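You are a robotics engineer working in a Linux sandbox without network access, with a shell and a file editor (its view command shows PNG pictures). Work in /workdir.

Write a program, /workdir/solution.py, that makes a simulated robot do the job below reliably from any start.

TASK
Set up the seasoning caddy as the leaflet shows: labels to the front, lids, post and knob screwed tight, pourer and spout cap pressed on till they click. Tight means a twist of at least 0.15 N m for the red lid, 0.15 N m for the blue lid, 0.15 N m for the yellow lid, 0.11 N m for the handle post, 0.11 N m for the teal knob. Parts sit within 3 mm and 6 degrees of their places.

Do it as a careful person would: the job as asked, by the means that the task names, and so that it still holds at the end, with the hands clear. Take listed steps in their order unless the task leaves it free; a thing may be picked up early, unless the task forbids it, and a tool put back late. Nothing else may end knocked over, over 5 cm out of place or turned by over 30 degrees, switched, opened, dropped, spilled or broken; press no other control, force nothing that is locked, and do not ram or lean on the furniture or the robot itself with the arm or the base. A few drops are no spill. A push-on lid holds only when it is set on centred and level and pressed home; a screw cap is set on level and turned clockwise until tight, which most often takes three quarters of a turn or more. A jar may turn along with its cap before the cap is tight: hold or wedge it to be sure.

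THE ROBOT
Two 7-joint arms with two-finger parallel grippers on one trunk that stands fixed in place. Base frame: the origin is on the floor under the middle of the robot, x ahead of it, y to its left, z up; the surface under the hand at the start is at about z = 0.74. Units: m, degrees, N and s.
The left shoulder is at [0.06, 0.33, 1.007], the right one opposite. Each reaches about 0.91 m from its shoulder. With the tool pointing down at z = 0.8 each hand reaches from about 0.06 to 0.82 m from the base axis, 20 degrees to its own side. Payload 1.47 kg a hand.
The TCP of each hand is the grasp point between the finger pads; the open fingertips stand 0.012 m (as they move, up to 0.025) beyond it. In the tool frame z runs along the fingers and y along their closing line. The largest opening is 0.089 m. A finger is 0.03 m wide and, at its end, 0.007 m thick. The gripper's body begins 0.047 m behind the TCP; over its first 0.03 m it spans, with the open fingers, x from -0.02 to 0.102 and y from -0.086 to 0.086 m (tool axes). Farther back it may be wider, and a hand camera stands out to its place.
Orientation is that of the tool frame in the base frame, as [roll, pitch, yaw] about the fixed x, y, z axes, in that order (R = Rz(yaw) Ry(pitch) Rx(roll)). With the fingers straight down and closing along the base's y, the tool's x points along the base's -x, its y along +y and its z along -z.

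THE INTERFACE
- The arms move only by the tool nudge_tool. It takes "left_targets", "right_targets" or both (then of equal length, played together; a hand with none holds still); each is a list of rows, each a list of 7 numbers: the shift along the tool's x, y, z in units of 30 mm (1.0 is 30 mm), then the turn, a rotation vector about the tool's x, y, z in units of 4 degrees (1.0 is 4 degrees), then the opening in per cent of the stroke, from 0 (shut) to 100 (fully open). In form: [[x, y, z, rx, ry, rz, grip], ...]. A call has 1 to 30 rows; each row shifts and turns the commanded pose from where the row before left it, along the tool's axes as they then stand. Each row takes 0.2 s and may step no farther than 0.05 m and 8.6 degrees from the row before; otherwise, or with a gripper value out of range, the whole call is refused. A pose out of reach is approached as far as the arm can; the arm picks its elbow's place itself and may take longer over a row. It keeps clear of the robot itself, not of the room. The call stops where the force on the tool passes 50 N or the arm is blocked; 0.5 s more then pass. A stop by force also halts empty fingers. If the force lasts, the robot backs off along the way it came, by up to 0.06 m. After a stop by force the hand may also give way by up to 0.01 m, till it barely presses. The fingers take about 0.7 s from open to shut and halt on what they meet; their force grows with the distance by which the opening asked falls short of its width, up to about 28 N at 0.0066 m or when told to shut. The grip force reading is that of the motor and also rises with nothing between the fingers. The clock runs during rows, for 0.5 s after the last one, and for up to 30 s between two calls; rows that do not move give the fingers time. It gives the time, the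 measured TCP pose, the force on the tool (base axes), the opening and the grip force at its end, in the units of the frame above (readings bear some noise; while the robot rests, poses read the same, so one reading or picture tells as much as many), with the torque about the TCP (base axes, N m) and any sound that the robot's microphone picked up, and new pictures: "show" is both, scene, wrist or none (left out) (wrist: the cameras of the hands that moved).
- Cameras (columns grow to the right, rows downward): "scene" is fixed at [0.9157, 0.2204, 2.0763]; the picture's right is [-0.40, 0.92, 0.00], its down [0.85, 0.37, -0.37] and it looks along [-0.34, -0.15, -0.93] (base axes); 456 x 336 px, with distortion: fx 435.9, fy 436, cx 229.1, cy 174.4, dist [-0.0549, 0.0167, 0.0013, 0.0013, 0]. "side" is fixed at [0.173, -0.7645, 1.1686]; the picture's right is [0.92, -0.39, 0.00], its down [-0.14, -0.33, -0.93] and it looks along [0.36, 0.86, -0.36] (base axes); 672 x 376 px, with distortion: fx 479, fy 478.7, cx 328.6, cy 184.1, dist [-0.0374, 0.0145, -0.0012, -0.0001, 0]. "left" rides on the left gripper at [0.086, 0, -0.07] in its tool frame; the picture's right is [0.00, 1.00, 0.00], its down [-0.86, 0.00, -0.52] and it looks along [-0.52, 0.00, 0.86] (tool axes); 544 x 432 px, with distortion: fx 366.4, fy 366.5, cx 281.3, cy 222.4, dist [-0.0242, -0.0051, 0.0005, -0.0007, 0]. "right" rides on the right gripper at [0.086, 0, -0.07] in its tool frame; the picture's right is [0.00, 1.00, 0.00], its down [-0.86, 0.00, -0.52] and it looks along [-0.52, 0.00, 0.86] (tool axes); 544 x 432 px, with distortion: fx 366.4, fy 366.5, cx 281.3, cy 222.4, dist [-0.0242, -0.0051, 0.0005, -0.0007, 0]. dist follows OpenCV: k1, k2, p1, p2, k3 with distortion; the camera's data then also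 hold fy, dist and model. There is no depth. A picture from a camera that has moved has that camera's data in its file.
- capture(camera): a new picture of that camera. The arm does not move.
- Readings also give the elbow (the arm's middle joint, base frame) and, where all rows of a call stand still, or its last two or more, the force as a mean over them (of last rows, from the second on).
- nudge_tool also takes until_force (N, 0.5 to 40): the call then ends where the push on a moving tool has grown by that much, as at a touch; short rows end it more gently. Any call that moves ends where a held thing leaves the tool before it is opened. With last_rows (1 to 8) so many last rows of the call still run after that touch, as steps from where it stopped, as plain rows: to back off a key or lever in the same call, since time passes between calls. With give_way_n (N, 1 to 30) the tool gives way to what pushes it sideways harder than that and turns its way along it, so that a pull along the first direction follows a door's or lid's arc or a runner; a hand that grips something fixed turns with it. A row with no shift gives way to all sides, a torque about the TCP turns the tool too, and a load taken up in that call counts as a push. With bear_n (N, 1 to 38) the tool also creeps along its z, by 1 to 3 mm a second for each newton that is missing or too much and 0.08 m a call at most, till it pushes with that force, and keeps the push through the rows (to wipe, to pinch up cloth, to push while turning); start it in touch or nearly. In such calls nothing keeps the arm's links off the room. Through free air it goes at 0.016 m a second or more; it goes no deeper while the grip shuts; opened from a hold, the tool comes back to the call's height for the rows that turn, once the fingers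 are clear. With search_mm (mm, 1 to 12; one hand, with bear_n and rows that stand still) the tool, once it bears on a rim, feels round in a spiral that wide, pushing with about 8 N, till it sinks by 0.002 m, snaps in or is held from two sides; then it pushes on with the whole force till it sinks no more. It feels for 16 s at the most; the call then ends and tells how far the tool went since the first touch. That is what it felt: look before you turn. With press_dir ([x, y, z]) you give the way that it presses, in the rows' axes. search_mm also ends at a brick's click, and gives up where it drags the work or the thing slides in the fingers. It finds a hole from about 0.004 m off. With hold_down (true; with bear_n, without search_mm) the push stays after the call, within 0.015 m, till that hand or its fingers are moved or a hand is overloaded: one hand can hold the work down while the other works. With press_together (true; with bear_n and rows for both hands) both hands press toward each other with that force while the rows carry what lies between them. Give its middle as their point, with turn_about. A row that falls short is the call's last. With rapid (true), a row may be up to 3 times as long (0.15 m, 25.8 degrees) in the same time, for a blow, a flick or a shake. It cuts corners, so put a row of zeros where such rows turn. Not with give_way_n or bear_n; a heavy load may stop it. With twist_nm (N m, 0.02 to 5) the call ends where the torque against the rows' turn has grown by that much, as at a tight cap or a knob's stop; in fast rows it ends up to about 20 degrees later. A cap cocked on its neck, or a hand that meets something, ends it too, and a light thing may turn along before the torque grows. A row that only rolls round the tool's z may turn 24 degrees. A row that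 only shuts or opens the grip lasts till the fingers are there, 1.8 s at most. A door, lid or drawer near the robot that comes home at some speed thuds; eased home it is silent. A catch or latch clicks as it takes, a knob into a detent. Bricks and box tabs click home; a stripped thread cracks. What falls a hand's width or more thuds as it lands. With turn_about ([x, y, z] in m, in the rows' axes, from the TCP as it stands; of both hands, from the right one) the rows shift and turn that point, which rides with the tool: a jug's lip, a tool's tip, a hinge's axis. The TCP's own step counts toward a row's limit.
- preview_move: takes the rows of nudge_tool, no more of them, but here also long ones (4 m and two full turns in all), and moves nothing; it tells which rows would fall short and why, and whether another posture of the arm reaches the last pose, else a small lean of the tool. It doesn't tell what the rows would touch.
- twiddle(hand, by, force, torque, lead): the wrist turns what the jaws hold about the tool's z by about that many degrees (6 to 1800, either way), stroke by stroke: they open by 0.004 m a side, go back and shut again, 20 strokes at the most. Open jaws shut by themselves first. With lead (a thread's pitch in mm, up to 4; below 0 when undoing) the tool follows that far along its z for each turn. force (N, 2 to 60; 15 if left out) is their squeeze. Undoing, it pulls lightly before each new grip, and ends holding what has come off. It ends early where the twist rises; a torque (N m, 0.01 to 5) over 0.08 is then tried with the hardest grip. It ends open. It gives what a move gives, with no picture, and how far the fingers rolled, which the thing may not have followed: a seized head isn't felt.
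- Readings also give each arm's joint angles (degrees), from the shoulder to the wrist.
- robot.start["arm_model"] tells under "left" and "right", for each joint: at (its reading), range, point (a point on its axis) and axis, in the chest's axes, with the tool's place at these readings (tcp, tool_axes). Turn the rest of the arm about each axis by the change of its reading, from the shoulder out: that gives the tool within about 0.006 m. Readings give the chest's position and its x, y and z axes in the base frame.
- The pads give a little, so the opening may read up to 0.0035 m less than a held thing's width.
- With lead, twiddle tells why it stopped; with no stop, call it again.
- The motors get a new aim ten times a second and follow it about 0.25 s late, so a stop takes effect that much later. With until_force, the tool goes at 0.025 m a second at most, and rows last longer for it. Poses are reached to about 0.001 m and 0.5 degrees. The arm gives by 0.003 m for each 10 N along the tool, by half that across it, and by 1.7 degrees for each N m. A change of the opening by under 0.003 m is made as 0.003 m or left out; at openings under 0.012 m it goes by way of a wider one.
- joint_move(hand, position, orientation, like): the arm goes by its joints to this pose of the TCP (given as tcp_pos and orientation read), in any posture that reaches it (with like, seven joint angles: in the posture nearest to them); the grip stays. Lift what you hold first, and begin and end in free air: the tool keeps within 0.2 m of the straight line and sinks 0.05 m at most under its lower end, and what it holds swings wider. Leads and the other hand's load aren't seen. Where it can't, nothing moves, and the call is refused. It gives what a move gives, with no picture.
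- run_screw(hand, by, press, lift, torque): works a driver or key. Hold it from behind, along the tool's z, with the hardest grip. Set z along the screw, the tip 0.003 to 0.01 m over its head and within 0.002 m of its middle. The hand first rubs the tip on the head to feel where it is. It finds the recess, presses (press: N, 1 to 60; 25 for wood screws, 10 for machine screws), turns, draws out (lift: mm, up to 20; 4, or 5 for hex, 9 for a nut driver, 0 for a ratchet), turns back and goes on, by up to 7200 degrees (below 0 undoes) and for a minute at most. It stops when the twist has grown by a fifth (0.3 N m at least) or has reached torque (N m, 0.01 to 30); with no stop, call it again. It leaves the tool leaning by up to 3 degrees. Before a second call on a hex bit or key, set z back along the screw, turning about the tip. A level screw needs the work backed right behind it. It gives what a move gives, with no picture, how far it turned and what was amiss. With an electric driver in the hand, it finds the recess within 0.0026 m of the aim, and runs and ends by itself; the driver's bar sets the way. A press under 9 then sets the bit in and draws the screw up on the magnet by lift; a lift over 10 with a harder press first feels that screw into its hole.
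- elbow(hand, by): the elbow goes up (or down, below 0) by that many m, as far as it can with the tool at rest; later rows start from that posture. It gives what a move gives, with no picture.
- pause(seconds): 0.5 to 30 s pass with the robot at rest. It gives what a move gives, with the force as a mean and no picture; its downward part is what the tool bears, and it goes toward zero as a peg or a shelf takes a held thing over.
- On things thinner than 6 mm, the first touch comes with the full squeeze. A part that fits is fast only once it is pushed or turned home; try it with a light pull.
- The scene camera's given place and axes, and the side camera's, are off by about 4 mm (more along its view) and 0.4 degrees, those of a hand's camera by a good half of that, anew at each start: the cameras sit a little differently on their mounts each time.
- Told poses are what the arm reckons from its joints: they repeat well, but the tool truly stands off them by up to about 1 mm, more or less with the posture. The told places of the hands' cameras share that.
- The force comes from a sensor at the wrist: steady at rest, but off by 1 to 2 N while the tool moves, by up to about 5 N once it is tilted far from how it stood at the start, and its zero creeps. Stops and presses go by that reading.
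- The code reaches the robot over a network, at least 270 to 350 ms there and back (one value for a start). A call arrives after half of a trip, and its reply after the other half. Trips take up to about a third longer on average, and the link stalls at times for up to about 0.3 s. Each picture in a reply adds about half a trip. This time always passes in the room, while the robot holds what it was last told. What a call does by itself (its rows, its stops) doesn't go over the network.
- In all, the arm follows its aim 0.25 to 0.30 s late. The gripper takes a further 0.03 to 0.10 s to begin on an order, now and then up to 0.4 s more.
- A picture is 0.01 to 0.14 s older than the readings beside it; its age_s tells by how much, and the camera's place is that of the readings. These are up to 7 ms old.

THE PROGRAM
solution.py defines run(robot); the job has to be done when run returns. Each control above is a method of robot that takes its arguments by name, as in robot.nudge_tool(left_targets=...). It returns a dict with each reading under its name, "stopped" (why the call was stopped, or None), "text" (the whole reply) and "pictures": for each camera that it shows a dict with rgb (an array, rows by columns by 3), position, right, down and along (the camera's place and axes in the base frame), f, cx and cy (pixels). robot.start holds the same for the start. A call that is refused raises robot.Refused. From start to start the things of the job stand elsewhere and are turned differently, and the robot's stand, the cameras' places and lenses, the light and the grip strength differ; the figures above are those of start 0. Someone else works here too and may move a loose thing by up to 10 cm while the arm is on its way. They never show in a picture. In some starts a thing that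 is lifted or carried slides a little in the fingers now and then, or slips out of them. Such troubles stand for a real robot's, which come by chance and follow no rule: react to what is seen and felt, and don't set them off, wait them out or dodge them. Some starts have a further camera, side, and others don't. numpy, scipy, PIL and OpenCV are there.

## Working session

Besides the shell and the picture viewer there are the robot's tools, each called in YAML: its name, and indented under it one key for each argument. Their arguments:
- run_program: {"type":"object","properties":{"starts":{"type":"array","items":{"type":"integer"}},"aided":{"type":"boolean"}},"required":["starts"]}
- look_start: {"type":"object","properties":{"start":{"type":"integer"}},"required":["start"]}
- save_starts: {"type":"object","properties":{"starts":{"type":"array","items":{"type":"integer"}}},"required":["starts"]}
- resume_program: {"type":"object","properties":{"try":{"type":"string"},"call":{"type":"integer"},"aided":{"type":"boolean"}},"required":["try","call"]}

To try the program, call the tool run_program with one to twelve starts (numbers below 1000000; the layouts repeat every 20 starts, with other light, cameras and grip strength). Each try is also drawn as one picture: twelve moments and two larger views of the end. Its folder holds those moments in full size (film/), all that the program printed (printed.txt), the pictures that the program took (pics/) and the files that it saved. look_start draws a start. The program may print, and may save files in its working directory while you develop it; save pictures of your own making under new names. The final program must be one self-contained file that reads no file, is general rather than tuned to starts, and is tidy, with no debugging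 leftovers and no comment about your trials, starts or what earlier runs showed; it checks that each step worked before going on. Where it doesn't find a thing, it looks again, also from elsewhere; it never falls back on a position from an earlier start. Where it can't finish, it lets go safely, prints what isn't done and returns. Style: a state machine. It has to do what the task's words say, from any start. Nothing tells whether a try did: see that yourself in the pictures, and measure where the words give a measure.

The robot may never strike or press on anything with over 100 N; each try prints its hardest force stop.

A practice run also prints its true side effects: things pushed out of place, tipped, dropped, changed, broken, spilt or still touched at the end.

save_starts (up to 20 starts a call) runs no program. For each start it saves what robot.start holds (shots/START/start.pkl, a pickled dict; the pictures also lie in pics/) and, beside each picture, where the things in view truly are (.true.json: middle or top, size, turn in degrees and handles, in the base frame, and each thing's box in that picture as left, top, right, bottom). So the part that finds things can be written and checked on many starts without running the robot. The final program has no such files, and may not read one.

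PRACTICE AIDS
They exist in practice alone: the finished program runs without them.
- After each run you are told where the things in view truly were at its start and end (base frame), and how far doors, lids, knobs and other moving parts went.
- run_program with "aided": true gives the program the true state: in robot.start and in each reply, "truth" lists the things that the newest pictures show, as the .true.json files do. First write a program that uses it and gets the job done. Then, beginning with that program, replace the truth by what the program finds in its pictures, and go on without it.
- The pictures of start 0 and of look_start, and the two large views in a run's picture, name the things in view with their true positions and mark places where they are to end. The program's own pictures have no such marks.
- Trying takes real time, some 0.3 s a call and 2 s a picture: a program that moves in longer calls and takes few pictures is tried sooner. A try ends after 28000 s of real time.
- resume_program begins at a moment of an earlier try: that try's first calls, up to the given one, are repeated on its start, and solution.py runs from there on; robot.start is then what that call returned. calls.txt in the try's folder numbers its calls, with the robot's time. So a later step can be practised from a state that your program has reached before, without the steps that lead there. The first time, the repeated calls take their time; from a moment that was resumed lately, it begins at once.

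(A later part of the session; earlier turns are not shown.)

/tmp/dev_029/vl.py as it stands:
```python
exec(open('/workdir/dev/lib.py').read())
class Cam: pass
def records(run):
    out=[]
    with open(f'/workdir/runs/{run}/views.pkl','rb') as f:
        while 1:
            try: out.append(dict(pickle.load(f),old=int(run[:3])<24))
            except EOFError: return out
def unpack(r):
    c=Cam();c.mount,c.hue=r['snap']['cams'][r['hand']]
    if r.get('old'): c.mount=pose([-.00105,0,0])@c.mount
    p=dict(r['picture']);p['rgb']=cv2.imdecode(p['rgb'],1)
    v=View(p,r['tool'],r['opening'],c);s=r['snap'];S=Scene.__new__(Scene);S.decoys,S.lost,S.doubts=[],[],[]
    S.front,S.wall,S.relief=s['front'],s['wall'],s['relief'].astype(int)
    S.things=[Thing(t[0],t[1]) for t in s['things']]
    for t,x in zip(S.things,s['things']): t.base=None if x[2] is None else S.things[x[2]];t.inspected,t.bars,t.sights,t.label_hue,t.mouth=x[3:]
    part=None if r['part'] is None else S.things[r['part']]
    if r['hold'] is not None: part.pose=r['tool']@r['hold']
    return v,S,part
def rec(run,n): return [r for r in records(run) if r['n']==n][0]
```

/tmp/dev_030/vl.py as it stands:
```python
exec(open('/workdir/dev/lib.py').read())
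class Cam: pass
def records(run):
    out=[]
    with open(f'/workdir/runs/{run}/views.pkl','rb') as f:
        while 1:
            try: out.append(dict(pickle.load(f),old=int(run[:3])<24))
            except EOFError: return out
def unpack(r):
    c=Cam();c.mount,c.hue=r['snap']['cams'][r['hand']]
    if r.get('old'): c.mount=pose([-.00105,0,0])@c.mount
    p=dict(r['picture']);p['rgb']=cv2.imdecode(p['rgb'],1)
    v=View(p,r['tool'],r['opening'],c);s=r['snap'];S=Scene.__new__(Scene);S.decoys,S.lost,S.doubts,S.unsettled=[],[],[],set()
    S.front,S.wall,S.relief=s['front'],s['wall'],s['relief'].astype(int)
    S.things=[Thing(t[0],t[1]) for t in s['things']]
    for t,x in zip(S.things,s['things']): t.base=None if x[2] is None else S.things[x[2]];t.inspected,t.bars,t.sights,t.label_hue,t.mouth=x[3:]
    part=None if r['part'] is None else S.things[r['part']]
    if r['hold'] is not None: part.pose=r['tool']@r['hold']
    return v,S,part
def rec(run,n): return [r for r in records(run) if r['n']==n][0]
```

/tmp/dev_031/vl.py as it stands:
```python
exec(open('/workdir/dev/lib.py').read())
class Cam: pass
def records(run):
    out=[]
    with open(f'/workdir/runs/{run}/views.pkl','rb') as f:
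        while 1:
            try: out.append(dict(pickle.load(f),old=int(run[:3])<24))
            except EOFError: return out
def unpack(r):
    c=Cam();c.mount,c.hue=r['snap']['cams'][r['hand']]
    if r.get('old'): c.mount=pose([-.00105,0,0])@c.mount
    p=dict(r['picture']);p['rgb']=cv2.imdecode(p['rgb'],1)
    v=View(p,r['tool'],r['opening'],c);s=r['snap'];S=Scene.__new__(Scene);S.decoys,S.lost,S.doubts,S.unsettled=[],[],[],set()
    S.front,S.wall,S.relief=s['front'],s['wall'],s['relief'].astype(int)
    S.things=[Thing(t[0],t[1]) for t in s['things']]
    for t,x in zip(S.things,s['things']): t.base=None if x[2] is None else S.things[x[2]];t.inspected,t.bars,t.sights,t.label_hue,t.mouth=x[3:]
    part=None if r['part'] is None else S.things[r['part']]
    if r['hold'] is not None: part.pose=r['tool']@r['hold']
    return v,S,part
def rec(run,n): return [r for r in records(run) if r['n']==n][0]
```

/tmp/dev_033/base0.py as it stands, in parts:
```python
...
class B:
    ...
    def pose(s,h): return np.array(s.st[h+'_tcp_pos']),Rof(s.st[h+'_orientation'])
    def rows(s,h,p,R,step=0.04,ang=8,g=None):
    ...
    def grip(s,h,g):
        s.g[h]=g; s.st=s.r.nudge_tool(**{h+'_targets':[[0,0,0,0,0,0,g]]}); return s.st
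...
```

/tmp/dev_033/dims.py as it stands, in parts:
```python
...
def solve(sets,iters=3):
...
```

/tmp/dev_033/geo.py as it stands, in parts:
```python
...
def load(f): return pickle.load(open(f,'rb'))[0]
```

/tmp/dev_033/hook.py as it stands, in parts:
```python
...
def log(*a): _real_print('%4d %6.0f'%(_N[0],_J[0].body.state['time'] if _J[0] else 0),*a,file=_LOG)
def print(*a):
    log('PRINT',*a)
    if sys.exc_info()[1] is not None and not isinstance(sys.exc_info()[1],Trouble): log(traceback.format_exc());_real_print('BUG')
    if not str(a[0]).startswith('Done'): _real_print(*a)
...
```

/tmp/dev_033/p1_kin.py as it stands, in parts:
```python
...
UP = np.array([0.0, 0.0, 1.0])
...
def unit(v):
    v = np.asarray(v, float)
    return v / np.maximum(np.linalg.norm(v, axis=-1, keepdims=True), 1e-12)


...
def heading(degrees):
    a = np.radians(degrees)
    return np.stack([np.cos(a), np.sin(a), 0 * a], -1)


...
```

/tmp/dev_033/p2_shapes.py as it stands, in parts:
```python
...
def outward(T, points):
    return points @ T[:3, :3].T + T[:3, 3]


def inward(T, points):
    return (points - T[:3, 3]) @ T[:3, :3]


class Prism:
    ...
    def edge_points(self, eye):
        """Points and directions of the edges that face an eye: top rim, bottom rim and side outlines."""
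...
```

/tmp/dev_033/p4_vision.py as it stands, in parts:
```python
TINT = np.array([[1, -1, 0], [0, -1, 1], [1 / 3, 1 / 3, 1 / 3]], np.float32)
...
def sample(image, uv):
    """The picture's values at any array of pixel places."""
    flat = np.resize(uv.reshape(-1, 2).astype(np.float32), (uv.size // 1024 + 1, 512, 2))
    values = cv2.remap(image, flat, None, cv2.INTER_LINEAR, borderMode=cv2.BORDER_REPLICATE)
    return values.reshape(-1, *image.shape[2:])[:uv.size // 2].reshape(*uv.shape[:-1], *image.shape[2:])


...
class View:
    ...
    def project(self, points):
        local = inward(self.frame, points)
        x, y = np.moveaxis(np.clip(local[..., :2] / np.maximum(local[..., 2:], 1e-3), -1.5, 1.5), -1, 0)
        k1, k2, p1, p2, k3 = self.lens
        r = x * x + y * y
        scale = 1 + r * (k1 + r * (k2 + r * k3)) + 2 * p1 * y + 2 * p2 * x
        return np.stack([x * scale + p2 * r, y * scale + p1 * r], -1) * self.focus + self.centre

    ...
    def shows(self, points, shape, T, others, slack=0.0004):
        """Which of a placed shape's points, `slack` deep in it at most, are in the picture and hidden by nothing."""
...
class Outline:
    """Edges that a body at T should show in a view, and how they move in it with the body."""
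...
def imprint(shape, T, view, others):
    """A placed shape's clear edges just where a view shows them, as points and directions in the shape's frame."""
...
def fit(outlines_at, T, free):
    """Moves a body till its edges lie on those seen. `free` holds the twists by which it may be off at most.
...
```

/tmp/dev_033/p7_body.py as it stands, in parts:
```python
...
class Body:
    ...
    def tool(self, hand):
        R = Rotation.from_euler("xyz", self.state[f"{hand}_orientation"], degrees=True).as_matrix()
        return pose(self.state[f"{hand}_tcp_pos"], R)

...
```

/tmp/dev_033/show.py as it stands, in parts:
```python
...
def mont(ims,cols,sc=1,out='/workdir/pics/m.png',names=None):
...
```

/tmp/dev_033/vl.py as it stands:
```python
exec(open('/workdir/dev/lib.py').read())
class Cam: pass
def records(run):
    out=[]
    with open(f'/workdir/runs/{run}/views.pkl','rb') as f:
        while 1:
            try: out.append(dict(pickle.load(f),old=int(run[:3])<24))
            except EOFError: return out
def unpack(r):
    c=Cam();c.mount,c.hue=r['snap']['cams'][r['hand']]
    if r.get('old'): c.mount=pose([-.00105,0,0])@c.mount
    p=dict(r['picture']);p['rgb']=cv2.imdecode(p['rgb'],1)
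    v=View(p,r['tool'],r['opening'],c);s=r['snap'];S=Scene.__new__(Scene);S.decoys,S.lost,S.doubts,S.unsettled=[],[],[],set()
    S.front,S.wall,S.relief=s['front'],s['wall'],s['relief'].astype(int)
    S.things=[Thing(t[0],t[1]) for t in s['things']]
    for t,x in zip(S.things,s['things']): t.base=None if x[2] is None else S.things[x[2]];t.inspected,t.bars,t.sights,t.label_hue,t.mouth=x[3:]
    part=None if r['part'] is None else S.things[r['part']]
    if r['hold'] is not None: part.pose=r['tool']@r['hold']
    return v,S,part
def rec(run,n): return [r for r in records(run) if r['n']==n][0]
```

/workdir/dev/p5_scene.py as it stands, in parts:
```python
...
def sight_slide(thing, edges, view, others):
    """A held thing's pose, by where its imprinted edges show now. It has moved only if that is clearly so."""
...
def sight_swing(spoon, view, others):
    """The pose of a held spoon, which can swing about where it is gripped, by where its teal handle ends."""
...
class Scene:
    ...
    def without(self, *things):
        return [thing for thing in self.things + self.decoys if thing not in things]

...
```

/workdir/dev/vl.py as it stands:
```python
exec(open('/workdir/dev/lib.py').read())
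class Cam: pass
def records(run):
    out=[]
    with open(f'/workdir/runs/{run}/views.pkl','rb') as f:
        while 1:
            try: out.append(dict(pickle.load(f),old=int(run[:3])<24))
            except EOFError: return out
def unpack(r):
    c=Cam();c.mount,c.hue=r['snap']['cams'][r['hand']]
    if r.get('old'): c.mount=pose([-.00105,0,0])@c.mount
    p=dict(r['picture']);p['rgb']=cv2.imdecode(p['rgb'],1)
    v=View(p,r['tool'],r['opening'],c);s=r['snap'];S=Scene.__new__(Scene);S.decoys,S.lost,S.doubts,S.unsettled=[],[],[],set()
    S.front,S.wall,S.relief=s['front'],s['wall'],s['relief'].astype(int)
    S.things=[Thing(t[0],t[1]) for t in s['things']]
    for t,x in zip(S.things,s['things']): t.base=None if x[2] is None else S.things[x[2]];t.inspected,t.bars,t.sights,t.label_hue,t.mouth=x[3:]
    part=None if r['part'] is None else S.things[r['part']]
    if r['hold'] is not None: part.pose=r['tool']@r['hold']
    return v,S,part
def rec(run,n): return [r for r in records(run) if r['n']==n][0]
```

View /workdir/pics/m.png

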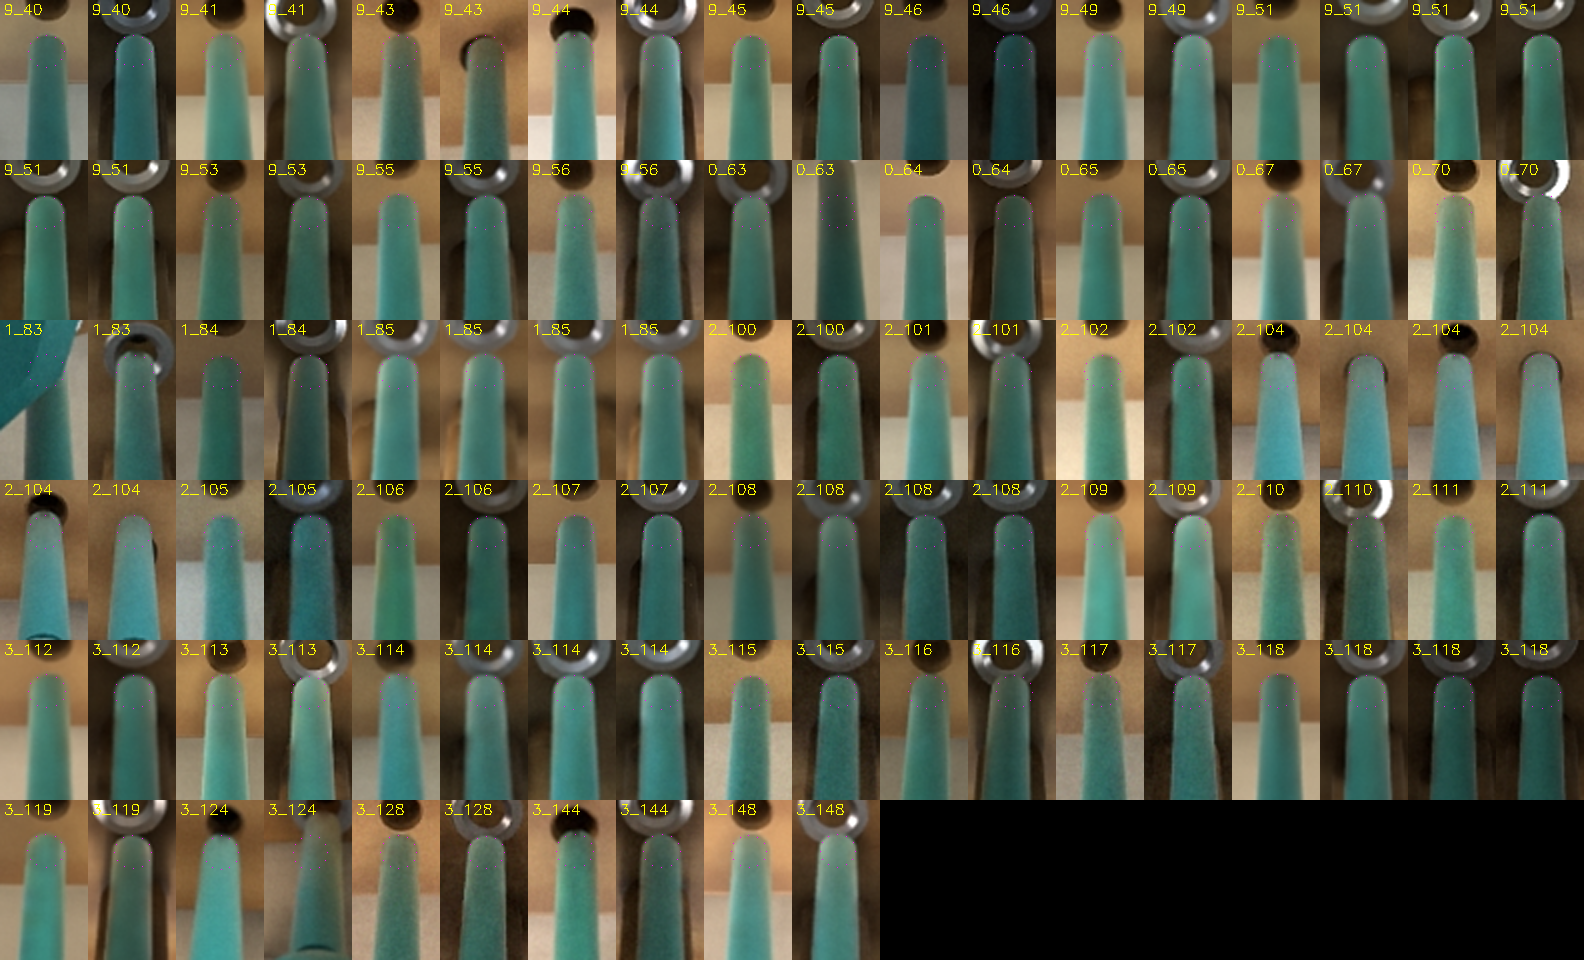

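```bash
cd /workdir; export OMP_NUM_THREADS=1 OPENBLAS_NUM_THREADS=1; sed -n 1,110p dev/p2_shapes.py
```

```text
EDGE_SPACING = 0.0025
FAINT = 0.06


def pose(p=(0, 0, 0), R=np.eye(3)):
    T = np.eye(4)
    T[:3, :3], T[:3, 3] = R, p
    return T


def standing(p, yaw):
    return pose(p, turn(UP, yaw))


def raised(T, by):
    return pose(T[:3, 3] + by * UP, T[:3, :3])


def yaw_of(T):
    return math.degrees(math.atan2(T[1, 0], T[0, 0]))


def tilt_of(T):
    return math.degrees(math.acos(np.clip(T[2, 2], -1, 1)))


def outward(T, points):
    return points @ T[:3, :3].T + T[:3, 3]


def inward(T, points):
    return (points - T[:3, 3]) @ T[:3, :3]


class Prism:
    """A rectangle with rounded corners, drawn out along z. Sizes are given in mm."""

    def __init__(self, foot, top, half, corner=None, at=(0, 0), colour=None, edges="", facing_front=False):
        half_x, half_y = np.broadcast_to(half, 2)
        self.half = np.array([half_x, half_y, (top - foot) / 2]) / 1000
        self.corner = (min(half_x, half_y) if corner is None else corner) / 1000
        self.frame = pose(R=turn([1, 0, 0], 90.0 * facing_front)) @ pose(np.array([*at, (foot + top) / 2]) / 1000)
        self.colour, self.edges = colour, edges
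        self.solid = top > foot
        self.ring, self.normals = self.rim(max(12, int(self.girth() / EDGE_SPACING)))

    def rim(self, count):
        """Evenly spread points round the section, with their outward normals."""
        angle = np.arange(0.0, 360.0, 3.0) + 1.5
        normals = heading(angle)
        line = np.sign(normals) * (self.half - self.corner) + self.corner * normals
        line, normals = np.vstack([line, line[:1]]), np.vstack([normals, normals[:1]])
        way = np.r_[0, np.cumsum(np.linalg.norm(np.diff(line, axis=0), axis=1) + 1e-9)]
        where = (np.arange(count) + 0.5) * way[-1] / count
        points, normals = (np.stack([np.interp(where, way, c) for c in a.T], 1) for a in (line, normals))
        return points, unit(normals)

    def girth(self):
        return 4 * (self.half[0] + self.half[1] - 2 * self.corner) + 2 * math.pi * self.corner

    def wire(self):
        """Points on both rims and on four lines between them."""
        spacing = 0.006
        rim = self.rim(max(8, int(self.girth() / spacing)))[0]
        diagonal = heading(np.arange(45.0, 360.0, 90.0))
        corners = np.sign(diagonal) * (self.half - self.corner) + self.corner * diagonal
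        heights = np.linspace(-1, 1, 2 + int(2 * self.half[2] / spacing)) * self.half[2]
        points = [rim + z * UP for z in heights[[0, -1]]] + [corners + z * UP for z in heights]
        return outward(self.frame, np.vstack(points))

    def edge_points(self, eye):
        """Points and directions of the edges that face an eye: top rim, bottom rim and side outlines."""
        eye, height = inward(self.frame, eye), self.half[2]
        facing = (dot(eye - self.ring, self.normals) > 0) & self.solid
        points, tangents = [np.zeros((0, 3))], [np.zeros((0, 3))]
        for name, sign in (("t", 1), ("b", -1)):
            if name in self.edges:
                shown = facing | (sign * eye[2] > height)
                points.append(self.ring[shown] + sign * height * UP)
                tangents.append(np.cross(UP, self.normals[shown]))
        if "s" in self.edges and facing.any():
            bearing = angle_about(UP, -eye * [1, 1, 0], self.ring - eye * [1, 1, 0])
            heights = np.arange(EDGE_SPACING / 2 - height, height, EDGE_SPACING)[:, None] * UP
            points += [self.ring[side] + heights for side in (bearing.argmin(), bearing.argmax())]
            tangents += [np.tile(UP, (2 * len(heights), 1))]
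        return outward(self.frame, np.vstack(points)), np.vstack(tangents) @ self.frame[:3, :3].T

    def skin(self):
        """Points on both ends and the side, away from their edges, with their normals."""
        inset = min(0.0022, self.half[0] / 2)
        rim, normals = self.rim(int(np.clip(self.girth() / 0.007, 8, 60)))
        ends = list(itertools.product((UP, -UP), (1, 0.6)))
        points = [(rim - inset * normals) * size + self.half[2] * end for end, size in ends]
        facing = [np.tile(end, (len(rim), 1)) for end, _ in ends]
        for z in np.arange(0.004 - self.half[2], self.half[2] - 0.002, 0.009):
            points.append(rim + z * UP)
            facing.append(normals)
        return outward(self.frame, np.vstack(points)), np.vstack(facing) @ self.frame[:3, :3].T

    def distance(self, points):
        q = np.abs(inward(self.frame, points)) - self.half
        x, y, z = q[..., 0] + self.corner, q[..., 1] + self.corner, q[..., 2]
        side = np.hypot(np.maximum(x, 0), np.maximum(y, 0)) + np.minimum(np.maximum(x, y), 0) - self.corner
        return np.hypot(np.maximum(side, 0), np.maximum(z, 0)) + np.minimum(np.maximum(side, z), 0)

    def hides(self, eye, points, grown):
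        """Whether the prism, grown by a margin, stands between the eye and each point."""
```

```bash
cd /workdir; export OMP_NUM_THREADS=1 OPENBLAS_NUM_THREADS=1; cat > /tmp/sw.py <<'E'
def swing2(spoon, view, others, dbg=None):
    def outline_at(T):
        points, tangents = spoon.shape.prisms[0].edge_points(inward(T, view.eye))
        seen = view.shows(outward(T, points), spoon.shape, T, others) & (points[:, 2] < 0.04)
        if not np.any(points[seen, 2] < 1e-6):
            return []
        outline = Outline(view, T, points[seen], tangents[seen])
        outline.length *= np.where(points[seen, 2] < 1e-6, WT, 1)
        return [outline]
    axes = spoon.pose[:3, :2].T
    swings = np.c_[np.cross(axes, -spoon.grip.height * spoon.pose[:3, 2]), axes]
    (near, support), (far, better) = (fit(outline_at, spoon.pose, swings * reach) for reach in (NEAR, 0.2))
    if dbg is not None: dbg+= [support,better,np.linalg.norm((far-near)[:3,3])*1e3]
    return far if better > max(0.38, 1.2 * support + 0.05) else near
WT=2;NEAR=.03
E
cat > /tmp/t2.py <<'E'
exec(open('/workdir/dev/vl.py').read());exec(open('/tmp/sw.py').read())
C=pickle.load(open('data/spoon2.pkl','rb'))
ims=[];names=[];errs=[];dif=[]
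for name,R in C:
    if name<'029': continue
    v,S,p=unpack(R[1]);hold=h0=R[1]['hold'];o=[];v,S,p=unpack(R[0]);E=imprint(p.shape,v.tool@hold,v,S.without(p));bad=0
    for r in R[1:4]:
        v,S,p=unpack(r);t=[x for x in r['truth'] if x['kind']=='spoon'][0];p.pose=v.tool@hold
        p.pose=sight_slide(p,E,v,S.without(p)) if E else p.pose
        old=sight_swing(p,v,S.without(p));d=[];p.pose=swing2(p,v,S.without(p),d);h=np.linalg.solve(v.tool,p.pose)
        e=inward(pose(R=v.tool[:3,:3]),p.middle-t['centre'])*1e3;errs.append(e)
        x=(h-np.linalg.solve(v.tool,old))[:2,3]*1e3;dif.append(x);bad|=np.abs(x).max()>1.3 or np.abs(e).max()>1.8 or d[2]>1
        o.append('d%s e%s %s'%(x.round(1),e[:2].round(1),np.round(d,2)))
        hold=h
        if r is R[2] or r is R[1]:
            uv=v.project(outward(p.pose,np.zeros(3)));x,y=uv.astype(int)
            im=cv2.resize(v.picture['rgb'][y-25:y+55,x-22:x+22],None,fx=2,fy=2,interpolation=cv2.INTER_CUBIC)
            q=(v.project(outward(p.pose,.0049*heading(np.arange(0,360,30))))-[x-22,y-25]+.5)*2
            for a in q: cv2.circle(im,tuple(np.rint(a-.5).astype(int)),0,(255,0,255))
            ims.append(im);names.append(name[2:])
    if bad: print(name,' | '.join(o))
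errs=np.array(errs);print('rms',np.sqrt((errs**2).mean(0)).round(2),'max',np.abs(errs).max(0).round(1),'median dif',np.median(dif,0),np.median(np.abs(dif),0))
mont(ims,18,names=names)
E
python3 /tmp/t2.py
```

```text
029_41 d[1.6 0.9] e[-0.7  0.6] [0.43 0.43 0.05] | d[ 3.3 -1. ] e[2.1 0.9] [0.51 0.54 0.09]
029_44 d[ 1.4 -0.1] e[-0.2 -0. ] [0.64 0.64 0.01] | d[ 0.2 -0.7] e[ 0.  -0.5] [0.55 0.55 0.01]
029_56 d[1.7 0.3] e[ 0.8 -0.4] [0.52 0.51 0.04] | d[ 3.1 -0.7] e[ 1.5 -0.1] [ 0.55  0.36 14.02]
030_63 d[1.8 0.4] e[-0.4  0. ] [0.46 0.44 1.82] | d[12.9 -0.1] e[-1.4 -1.1] [0.65 0.66 0.08] | d[13.8 -0.1] e[-0.5 -0.9] [0.44 0.45 0.16]
030_67 d[1.4 1.2] e[0.3 0.4] [0.41 0.4  0.02] | d[0.6 0.2] e[0.1 0.2] [0.41 0.41 0.01]
030_70 d[1.3 0.6] e[0.  0.1] [0.48 0.48 0.03] | d[ 1.1 -0.2] e[1.2 0.8] [0.58 0.57 1.25]
031_83 d[0. 0.] e[-3.1  0.9] [0. 0. 0.] | d[-1.9  0.9] e[-0.5 -0.5] [0.37 0.49 3.33] | d[-0.2  0.1] e[ 0.1 -0.6] [0.54 0.54 0.07]
031_84 d[6.2 0.4] e[2.  0.4] [0.47 0.47 0.02] | d[ 6.  -0.2] e[1.9 0.2] [ 0.64  0.42 10.75]
031_85 d[ 0.4 -0.1] e[-0.2  0. ] [0.45 0.44 4.49] | d[ 0.5 -0.2] e[0.7 0.1] [0.47 0.47 0.  ]
032_101 d[1.  0.7] e[ 0.8 -0.6] [0.46 0.46 0.02] | d[ 3.2 -0.9] e[1.5 0.1] [0.48 0.48 0.11]
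032_104 d[ 6.8 -0.1] e[ 1.4 -0. ] [0.54 0.55 0.01] | d[ 0.1 -0.2] e[-0.7 -0.5] [0.49 0.84 2.37]
032_108 d[1.4 0.3] e[1.3 0.1] [0.4  0.41 0.1 ] | d[0.1 0.1] e[ 0.6 -0.2] [0.43 0.42 0.05]
032_110 d[1.6 1. ] e[ 0.8 -0.2] [0.48 0.48 0.01] | d[ 0.7 -0.3] e[ 0.1 -0.8] [0.47 0.47 0.03]
033_116 d[0.5 0.6] e[-0.1  0.1] [0.54 0.54 0.02] | d[ 1.8 -1. ] e[ 1.3 -0.6] [0.49 0.49 0.03]
033_124 d[ 0.4 -0. ] e[-1.4  0.1] [0.8  0.79 0.03] | d[6.9 3.6] e[-0.8 -0.1] [0.64 0.63 0.01] | d[6.3 2. ] e[-1.  -0.1] [0.69 0.71 0.02]
033_128 d[1.5 0.3] e[ 0.7 -0.6] [0.47 0.51 0.21] | d[ 0.2 -0.1] e[1.  0.8] [0.6  0.6  0.01]
033_144 d[1.3 0.6] e[-0.1  0.5] [0.7  0.71 0.04] | d[ 0.1 -0.3] e[0.3 0.4] [0.46 0.46 0.  ]
033_148 d[0.6 0.5] e[ 0.8 -0.4] [0.46 0.46 1.16] | d[2.8 0.2] e[1.6 0.1] [0.43 0.43 0.12]
rms [0.9  0.47 0.4 ] max [3.1 1.1 1.7] median dif [0.24 0.25] [0.25 0.29]
```

```bash
cd /workdir; export OMP_NUM_THREADS=1 OPENBLAS_NUM_THREADS=1; cat > /tmp/t3.py <<'E'
exec(open('/workdir/dev/vl.py').read());exec(open('/tmp/sw.py').read())
C=pickle.load(open('data/spoon2.pkl','rb'))
ims=[];names=[];rows=[]
for name,R in C:
    if name<'029': continue
    v,S,p=unpack(R[1]);hold=R[1]['hold']
    for r in R[1:3]:
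        v,S,p=unpack(r);p.pose=v.tool@hold
        T=swing2(p,v,S.without(p));h=np.linalg.solve(v.tool,T)
        # keep only the sideways part
        toward=unit(inward(T,v.eye)*[1,1,0]);side=np.cross(UP,toward)
        lat=(inward(p.pose,T[:3,3])@side)
        hs=np.arange(0.04,-0.03,-0.0004)[:,None,None];ac=np.linspace(-.0015,.0015,5)[:,None]
        pts=outward(p.pose,.0049*toward+hs*UP+(ac+lat*(1-hs/.1))*side)
        uv=v.project(pts);col=sample(v.image,uv).mean(1);px=np.gradient(uv[:,2,1])
        g=ndimage.gaussian_filter1d(np.log(col+20),2,axis=0,order=1)/np.abs(px)[:,None]
        g=np.linalg.norm(g,axis=1)
        rows.append(g);names.append(name)
        k=100
        inner=g[:k-20].max();pk=k-15+g[k-15:k+15].argmax()
        im=np.zeros((70,175,3),np.uint8);im[:20]=col[None]
        for i,y in enumerate(g): cv2.line(im,(i,69),(i,int(69-min(y*250,49))),(255,255,255))
        cv2.line(im,(100,20),(100,69),(255,0,0));cv2.line(im,(0,59),(175,59),(0,255,0));ims.append(im)
mont(ims,9,names=names)
E
python3 /tmp/t3.py
```

```text
(no output)
```

View /workdir/pics/m.png

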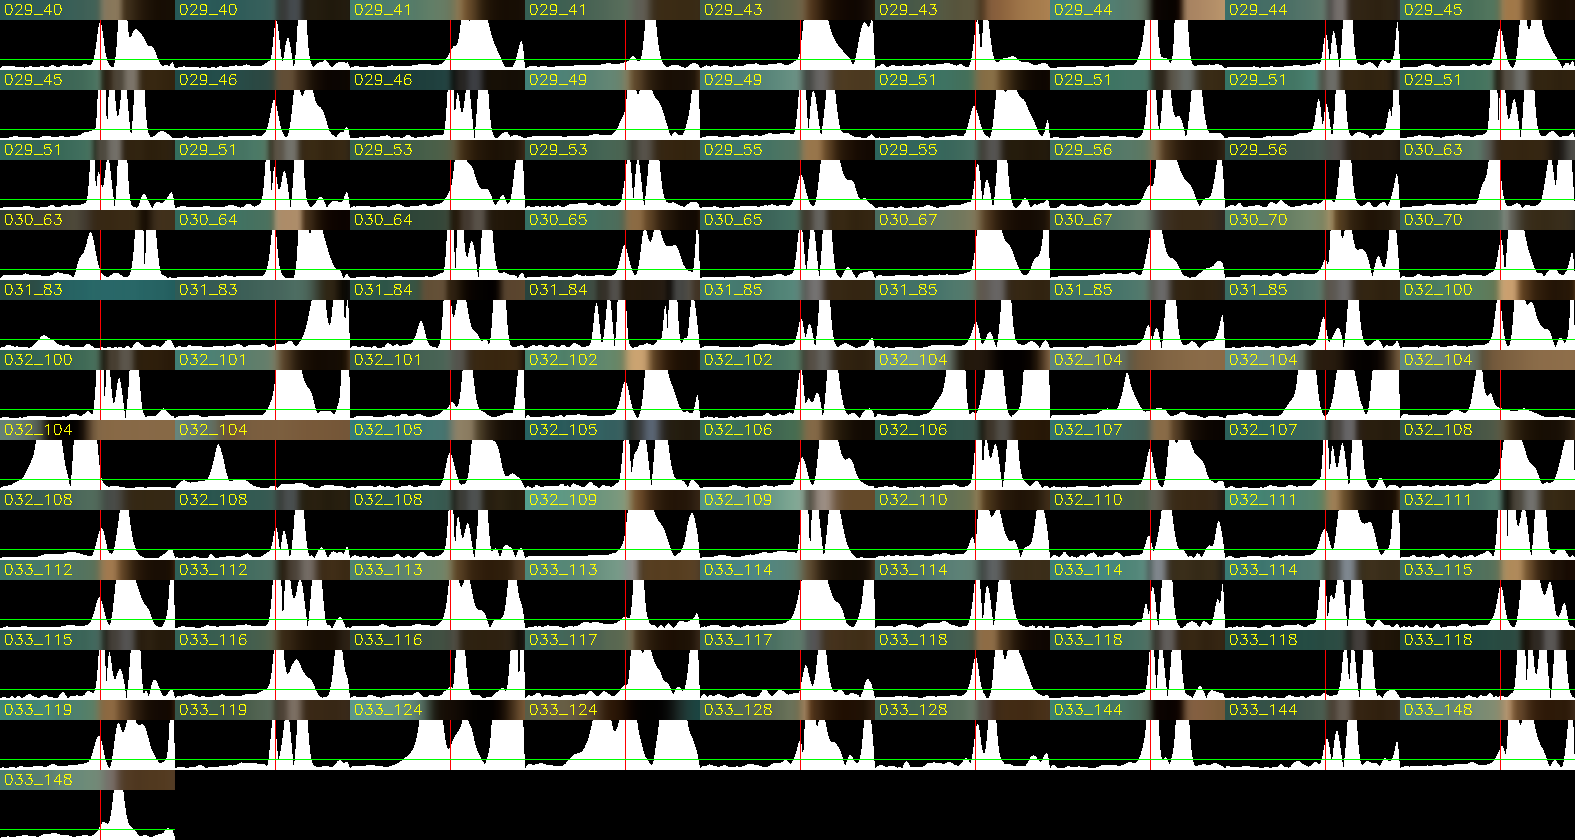

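```bash
cd /workdir; export OMP_NUM_THREADS=1 OPENBLAS_NUM_THREADS=1; cat > /tmp/sw.py <<'E'
def swing2(spoon, view, others, dbg=None):
    def sides(T):
        points, tangents = spoon.shape.prisms[0].edge_points(inward(T, view.eye))
        seen = view.shows(outward(T, points), spoon.shape, T, others) & (np.abs(points[:, 2] - 0.03) < 0.022)
        return [Outline(view, T, points[seen], tangents[seen])] if seen.any() else []

    T, pivot = spoon.pose, outward(spoon.pose, spoon.grip.height * UP)
    toward = unit(inward(T, view.eye) * [1, 1, 0])
    axis = T[:3, :3] @ toward
    T, support = fit(sides, T, 0.12 * np.r_[np.cross(axis, T[:3, 3] - pivot), axis][None])
    line = outward(T, 0.0049 * toward + np.arange(0.04, -0.03, -0.0002)[:, None] * UP)
    strip = view.project(line[:, None] + np.linspace(-0.002, 0.002, 7)[:, None] * np.cross(T[:3, 2], axis))
    tint = np.log(sample(view.image, strip).mean(axis=1) + 20) @ TINT.T * W
    steps = np.linalg.norm(ndimage.gaussian_filter1d(tint, SG, axis=0, order=1), axis=1) / np.linalg.norm(
        np.gradient(strip[:, 3], axis=0), axis=1)
    ends = np.flatnonzero((steps > TH) & (steps == ndimage.maximum_filter1d(steps, MF)))
    if dbg is not None: dbg+=[support,steps[ends[0]] if len(ends) else 0,steps[:max(1,ends[0]-30)].max() if len(ends) else 0]
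    if support < 0.25 or not len(ends) or not view.shows(line[:ends[0] + 10], spoon.shape, T, others, 0.005)[-30:].all():
        return spoon.pose
    ray, tip = unit(line[ends[0]] - view.eye), outward(T, 0.0049 * toward)
    along = ray @ (pivot - view.eye)
    depth = along + math.sqrt(max(along ** 2 + np.sum((tip - pivot) ** 2) - np.sum((view.eye - pivot) ** 2), 0))
    swing = Rotation.align_vectors([view.eye + depth * ray - pivot], [tip - pivot])[0].as_matrix()
    return pose(pivot, swing) @ pose(-pivot) @ T
import os
W=np.array(eval(os.environ.get('W','[2,1,1.5]')));TH=float(os.environ.get('TH',.05));SG=float(os.environ.get('SG',4));MF=int(os.environ.get('MF',11))
E
python3 /tmp/t2.py; W='[3,1,1.5]' TH=.06 python3 /tmp/t2.py
```

```text
029_43 d[1.1 1.4] e[0.3 0.7] [0.52 0.27 0.06] | d[-1.  -0.1] e[0.2 0.4] [0.49 0.2  0.03]
029_44 d[ 1.5 -0. ] e[-0.2  0. ] [0.67 0.67 0.04] | d[-0.  -0.6] e[-0.1 -0.4] [0.38 0.17 0.02]
030_63 d[1.8 0.3] e[-0.4 -0. ] [0.49 0.35 0.1 ] | d[14.9  0. ] e[-0.6 -1.1] [0.75 0.18 0.03] | d[13.4  0.3] e[-0.6 -0.8] [0.49 0.26 0.03]
030_67 d[1.7 1.5] e[0.4 0.5] [0.39 0.3  0.05] | d[1.2 0.4] e[0.3 0.3] [0.21 0.21 0.03]
031_83 d[0. 0.] e[-3.1  0.9] [0.64 0.07 0.02] | d[0.9 1.2] e[ 0.7 -0.4] [0.63 0.34 0.06] | d[-0.2 -0. ] e[ 0.1 -0.6] [0.34 0.15 0.02]
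032_104 d[ 1.4 -0.2] e[-0.9 -0.1] [0.41 0.65 0.08] | d[0. 0.] e[-0.6 -0.5] [0.41 0.23 0.04]
032_108 d[1.5 0.2] e[1.3 0.1] [0.45 0.27 0.08] | d[-0.2  0.4] e[ 0.4 -0.1] [0.33 0.13 0.03]
033_124 d[0.6 0.1] e[-1.3  0.1] [0.84 0.64 0.13] | d[6.6 3.9] e[-0.8  0. ] [0.54 0.39 0.11] | d[-2.2  1.5] e[-4.6 -0.2] [0.52 0.06 0.04]
033_144 d[1.4 0.5] e[-0.1  0.5] [0.67 0.63 0.05] | d[-0.1 -0.3] e[0.2 0.4] [0.29 0.17 0.03]
rms [0.88 0.48 0.43] max [4.6 1.1 1.7] median dif [-0.03  0.33] [0.21 0.4 ]
029_43 d[1.  1.4] e[0.3 0.7] [0.52 0.29 0.08] | d[-0.9 -0.1] e[0.2 0.4] [0.46 0.25 0.05]
029_44 d[ 1.5 -0. ] e[-0.2  0. ] [0.67 0.7  0.05] | d[-0.  -0.6] e[-0.1 -0.4] [0.38 0.22 0.03]
030_63 d[1.8 0.3] e[-0.4 -0. ] [0.49 0.39 0.14] | d[14.9  0. ] e[-0.6 -1.1] [0.75 0.2  0.04] | d[13.4  0.3] e[-0.6 -0.8] [0.49 0.28 0.05]
030_67 d[1.7 1.5] e[0.4 0.5] [0.39 0.31 0.08] | d[1.2 0.4] e[0.3 0.3] [0.21 0.25 0.04]
031_83 d[0. 0.] e[-3.1  0.9] [0.64 0.1  0.03] | d[1.  1.2] e[ 0.8 -0.4] [0.63 0.39 0.09] | d[-0.1 -0. ] e[ 0.1 -0.6] [0.34 0.21 0.03]
032_104 d[ 1.5 -0.2] e[-0.9 -0.1] [0.41 0.67 0.1 ] | d[ 0.1 -0. ] e[-0.6 -0.5] [0.4  0.31 0.05]
032_108 d[1.5 0.2] e[1.3 0.1] [0.45 0.29 0.11] | d[0.  0.4] e[ 0.5 -0.1] [0.33 0.16 0.04]
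033_117 d[-7.7  0.3] e[-2.3 -0.1] [0.45 0.06 0.05] | d[0.  0.3] e[0.7 0. ] [0.44 0.22 0.05]
033_124 d[0.6 0.1] e[-1.3  0.1] [0.84 0.69 0.17] | d[6.7 3.8] e[-0.8  0. ] [0.54 0.43 0.13] | d[-2.3  1.5] e[-4.7 -0.2] [0.53 0.08 0.05]
033_144 d[1.5 0.5] e[-0.1  0.5] [0.67 0.69 0.07] | d[-0.  -0.3] e[0.2 0.4] [0.29 0.24 0.04]
rms [0.9  0.47 0.43] max [4.7 1.1 1.7] median dif [0.01 0.33] [0.18 0.39]
```

```bash
cd /workdir; export OMP_NUM_THREADS=1 OPENBLAS_NUM_THREADS=1; sed -i 's/^errs=np.array(errs);print(/print("peaks",np.sort([d[1] for d in DD])[:14],"support",np.sort([d[0] for d in DD])[:10],"mean",np.mean(errs,0));errs=np.array(errs);print(/; s/^ims=\[\];names/DD=[];ims=[];names/; s/        hold=h$/        hold=h;DD.append(d)/' /tmp/t2.py; sed -i "s/if name<'029': continue/pass/; s/for r in R\[1:4\]/for r in R[1:5]/" /tmp/t2.py;  W='[3,1,1.5]' TH=.1 python3 /tmp/t2.py; W='[4,1,1.5]' TH=.12 python3 /tmp/t2.py | tail -2
```

```text
026_29 d[1.6 1.6] e[0.3 0. ] [0.49 0.32 0.11] | d[0.1 0.9] e[-0.1 -0.5] [0.44 0.58 0.04] | d[0.8 0.4] e[ 0.2 -0.7] [0.33 0.51 0.08] | d[0.4 0.3] e[-0.2 -0.3] [0.32 0.42 0.08]
026_35 d[-0.3  0.4] e[-1.   1.2] [0.35 0.24 0.04] | d[0.3 0.1] e[0.6 0.8] [0.28 0.46 0.05] | d[0.4 0.6] e[1. 1.] [0.3  0.44 0.04] | d[ 1.5 -0.2] e[1.1 0.9] [0.35 0.42 0.1 ]
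029_43 d[1.  1.4] e[0.3 0.7] [0.52 0.29 0.08] | d[-0.9 -0.1] e[0.2 0.4] [0.46 0.25 0.05]
029_44 d[ 1.5 -0. ] e[-0.2  0. ] [0.67 0.7  0.05] | d[-0.  -0.6] e[-0.1 -0.4] [0.38 0.22 0.03]
030_63 d[1.8 0.3] e[-0.4 -0. ] [0.49 0.39 0.14] | d[14.9  0. ] e[-0.6 -1.1] [0.75 0.2  0.04] | d[13.4  0.3] e[-0.6 -0.8] [0.49 0.28 0.05] | d[ 2.2 -0. ] e[-2.3 -1.1] [0.4  0.19 0.06]
030_67 d[1.7 1.5] e[0.4 0.5] [0.39 0.31 0.08] | d[1.2 0.4] e[0.3 0.3] [0.21 0.25 0.04]
031_83 d[0. 0.] e[-3.1  0.9] [0.64 0.1  0.08] | d[1.  1.2] e[ 0.8 -0.4] [0.63 0.39 0.09] | d[-0.1 -0. ] e[ 0.1 -0.6] [0.34 0.21 0.03]
032_104 d[ 1.5 -0.2] e[-0.9 -0.1] [0.41 0.67 0.1 ] | d[ 0.1 -0. ] e[-0.6 -0.5] [0.4  0.31 0.05]
032_108 d[1.5 0.2] e[1.3 0.1] [0.45 0.29 0.11] | d[0.  0.4] e[ 0.5 -0.1] [0.33 0.16 0.04]
033_124 d[0.6 0.1] e[-1.3  0.1] [0.84 0.69 0.17] | d[6.7 3.8] e[-0.8  0. ] [0.54 0.43 0.13] | d[6.1 2. ] e[-1.1 -0. ] [0.53 0.22 0.08] | d[2.2 3.3] e[-1.3  0.3] [0.49 0.34 0.14]
033_144 d[1.5 0.5] e[-0.1  0.5] [0.67 0.69 0.07] | d[-0.  -0.3] e[0.2 0.4] [0.29 0.24 0.04]
peaks [0.1  0.12 0.13 0.14 0.15 0.16 0.16 0.17 0.18 0.18 0.18 0.19 0.19 0.19] support [0.21 0.21 0.23 0.24 0.27 0.28 0.28 0.28 0.29 0.29] mean [ 0.03  0.02 -0.05]
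rms [0.79 0.55 0.43] max [3.1 1.7 1.7] median dif [0.07 0.35] [0.21 0.43]
peaks [0.13 0.15 0.17 0.19 0.2  0.2  0.2  0.22 0.23 0.23 0.23 0.23 0.24 0.24] support [0.21 0.21 0.23 0.24 0.27 0.28 0.28 0.28 0.29 0.29] mean [ 0.03  0.03 -0.05]
rms [0.79 0.56 0.43] max [3.1 1.7 1.7] median dif [0.11 0.35] [0.24 0.43]
```

```bash
cd /workdir; export OMP_NUM_THREADS=1 OPENBLAS_NUM_THREADS=1; cat dev/p7_body.py | sed -n 1,140p; for f in runs/03[23]_*/log.txt; do awk '$3=="seat"{k=$4; w=1} w&&/until_force.: 5/{print k, ($0~/stopped/)?"touch":"none"; w=0}' $f; done | sort | uniq -c
```

```text
class Trouble(Exception):
    """A move didn't go as it should."""


class Refusal(Trouble):
    """The robot would not make a move."""


class Shortfall(Trouble):
    """A hand didn't get as far as it was told to."""


def expect_no_stop(stopped):
    if stopped:
        raise (Trouble if "left the tool" in stopped else Shortfall)(stopped)


class Body:
    """The robot's two arms: their latest readings, and the simple things that they do."""

    def __init__(self, robot):
        self.robot, self.state = robot, robot.start
        self.arms = {hand: Arm(robot.start, hand) for hand in HANDS}
        self.grips = {hand: 100 * min(1.0, self.opening(hand) / WIDE) for hand in HANDS}
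        self.cameras = {hand: Camera(robot.start["pictures"][hand], self.tool(hand)) for hand in HANDS}
        self.homes = {hand: self.home_joints(hand) for hand in HANDS}
        self.heard = ""

    def home_joints(self, hand):
        q, lean = self.arms[hand].postures(HOMES[hand][:3, 3], HOMES[hand][:3, :3])
        return q[np.argmin(np.abs(lean) + np.abs(q[:, [0, 2, 4]]).sum(axis=1) / 10)]

    def tool(self, hand):
        R = Rotation.from_euler("xyz", self.state[f"{hand}_orientation"], degrees=True).as_matrix()
        return pose(self.state[f"{hand}_tcp_pos"], R)

    def joints(self, hand):
        return np.array(self.state[f"{hand}_joint angles"], float)

    def is_home(self, hand):
        return np.abs(self.tool(hand) - HOMES[hand]).max() < 0.03

    def opening(self, hand):
        return self.state[f"{hand}_opening"]

    def force(self, hand):
        return np.array(self.state[f"{hand}_ft_force"])

    def twist(self, hand):
        return self.state[f"{hand}_moment"][2]

    def call(self, control, **arguments):
        """Gives why the call was stopped, or an empty text."""
        try:
            self.state = getattr(self.robot, control)(**arguments)
        except self.robot.Refused as refusal:
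            raise Refusal(f"{control} was refused: {refusal}") from refusal
        self.heard += "".join(line for line in self.state["text"].splitlines() if line.startswith("heard"))
        return self.state["stopped"] or ""

    def nudge(self, hand, moves, **options):
        """Plays rows of shifts (m) and turns (radians) along the tool's axes. Gives why they were stopped."""
        rows = [[*(move[:3] / 0.03).tolist(), *(np.degrees(move[3:]) / 4).tolist(), self.grips[hand]] for move in moves]
        for first in range(0, len(rows), 30):
            stopped = self.call("nudge_tool", **{f"{hand}_targets": rows[first:first + 30]}, **options)
            if stopped:
                return stopped
        return ""

    def hold_still(self, hand, rows, **options):
        return self.nudge(hand, np.zeros((rows, 6)), **options)

    def follow(self, hand, poses, **options):
        steps = [np.linalg.solve(a, b) for a, b in zip([self.tool(hand)] + poses, poses)]
        return self.nudge(hand, [np.r_[T[:3, 3], rotvec(T[:3, :3])] for T in steps], **options)

    def glide(self, hand, corners, step=0.02):
        """Goes straight through these tool poses, halting briefly at each, and makes up for a miss at the end."""
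        for _ in range(3):
            poses, last = [], self.tool(hand)
            for corner in corners:
                if np.abs(corner - last).max() > 2e-4:
                    poses, last = poses + between(last, corner, step) + [corner], corner
            stopped, corners = self.follow(hand, poses), corners[-1:]
            miss = np.linalg.norm((self.tool(hand) - last)[:3, 3])
            if stopped or miss < 0.0012:
                break
        expect_no_stop(stopped)
        if miss > 0.005:
            raise Shortfall("the hand fell short of its aim")

    def swing(self, hand, q):
        """Goes to a posture by the joints, and tells whether the robot found a way."""
        tool = self.arms[hand].tool_at(q)
        angles = Rotation.from_matrix(tool[:3, :3]).as_euler("xyz", degrees=True)
        try:
            stopped = self.call("joint_move", hand=hand, position=tool[:3, 3].tolist(), orientation=angles.tolist(),
                                like=q.tolist())
        except Refusal:
            return False
        expect_no_stop(stopped)
        return True

    def lower(self, hand, depth, gently_from=0.0, force=4.0):
        """Goes straight down by `depth`, slowly from some depth on, and tells whether a touch ended it."""
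        start = self.tool(hand)
        slow, end = raised(start, -np.clip(gently_from, 0, depth)), raised(start, -depth)
        stopped = self.follow(hand, between(start, slow, 0.005) + between(slow, end, 0.002), until_force=force)
        if stopped and "as much as was asked" not in stopped:
            raise Trouble(stopped)
        return bool(stopped)

    def ease_in(self, hand, depth):
        """Bears down lightly, giving way to the sides, for as long as the hand sinks, by `depth` at most."""
        floor = self.tool(hand)[2, 3] - depth + 0.0015
        for _ in range(3):
            before = self.tool(hand)
            if before[2, 3] > floor:
                self.hold_still(hand, 5, bear_n=7, give_way_n=2, press_dir=(-before[2, :3]).tolist())
            if (before - self.tool(hand))[2, 3] < 0.001:
                break

    def feel_round(self, hand):
        """Feels in a spiral for the way down into a seat."""
        self.hold_still(hand, 3, bear_n=10, search_mm=5, press_dir=(-self.tool(hand)[2, :3]).tolist())

    def twiddle(self, hand, degrees, pitch):
        """Turns what is between the fingers by strokes. Gives whether a rising twist ended it, and how far it went."""
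        stopped = self.call("twiddle", hand=hand, by=degrees, force=28, torque=0.25, lead=math.copysign(pitch, degrees))
        self.grips[hand] = 100 * min(1.0, self.opening(hand) / WIDE)
        return "twist" in stopped, abs(self.state["fingers rolled"])

    def set_opening(self, hand, opening):
        grip = 100 * min(1.0, opening / WIDE)
        if abs(grip - self.grips[hand]) > 0.5 or abs(opening - self.opening(hand)) > 0.003:
            self.grips[hand] = grip
            self.hold_still(hand, 1)

      1 blue none
     23 blue touch
     11 cap none
     13 cap touch
      2 cruet none
     22 cruet touch
      1 garlic none
     23 garlic touch
      5 knob none
     19 knob touch
      1 pepper none
     23 pepper touch
      7 post none
     17 post touch
      2 pourer none
     22 pourer touch
     24 red touch
     24 salt touch
     23 sifter none
     49 sifter touch
      8 spoon none
     18 spoon touch
      1 yellow none
     23 yellow touch
```

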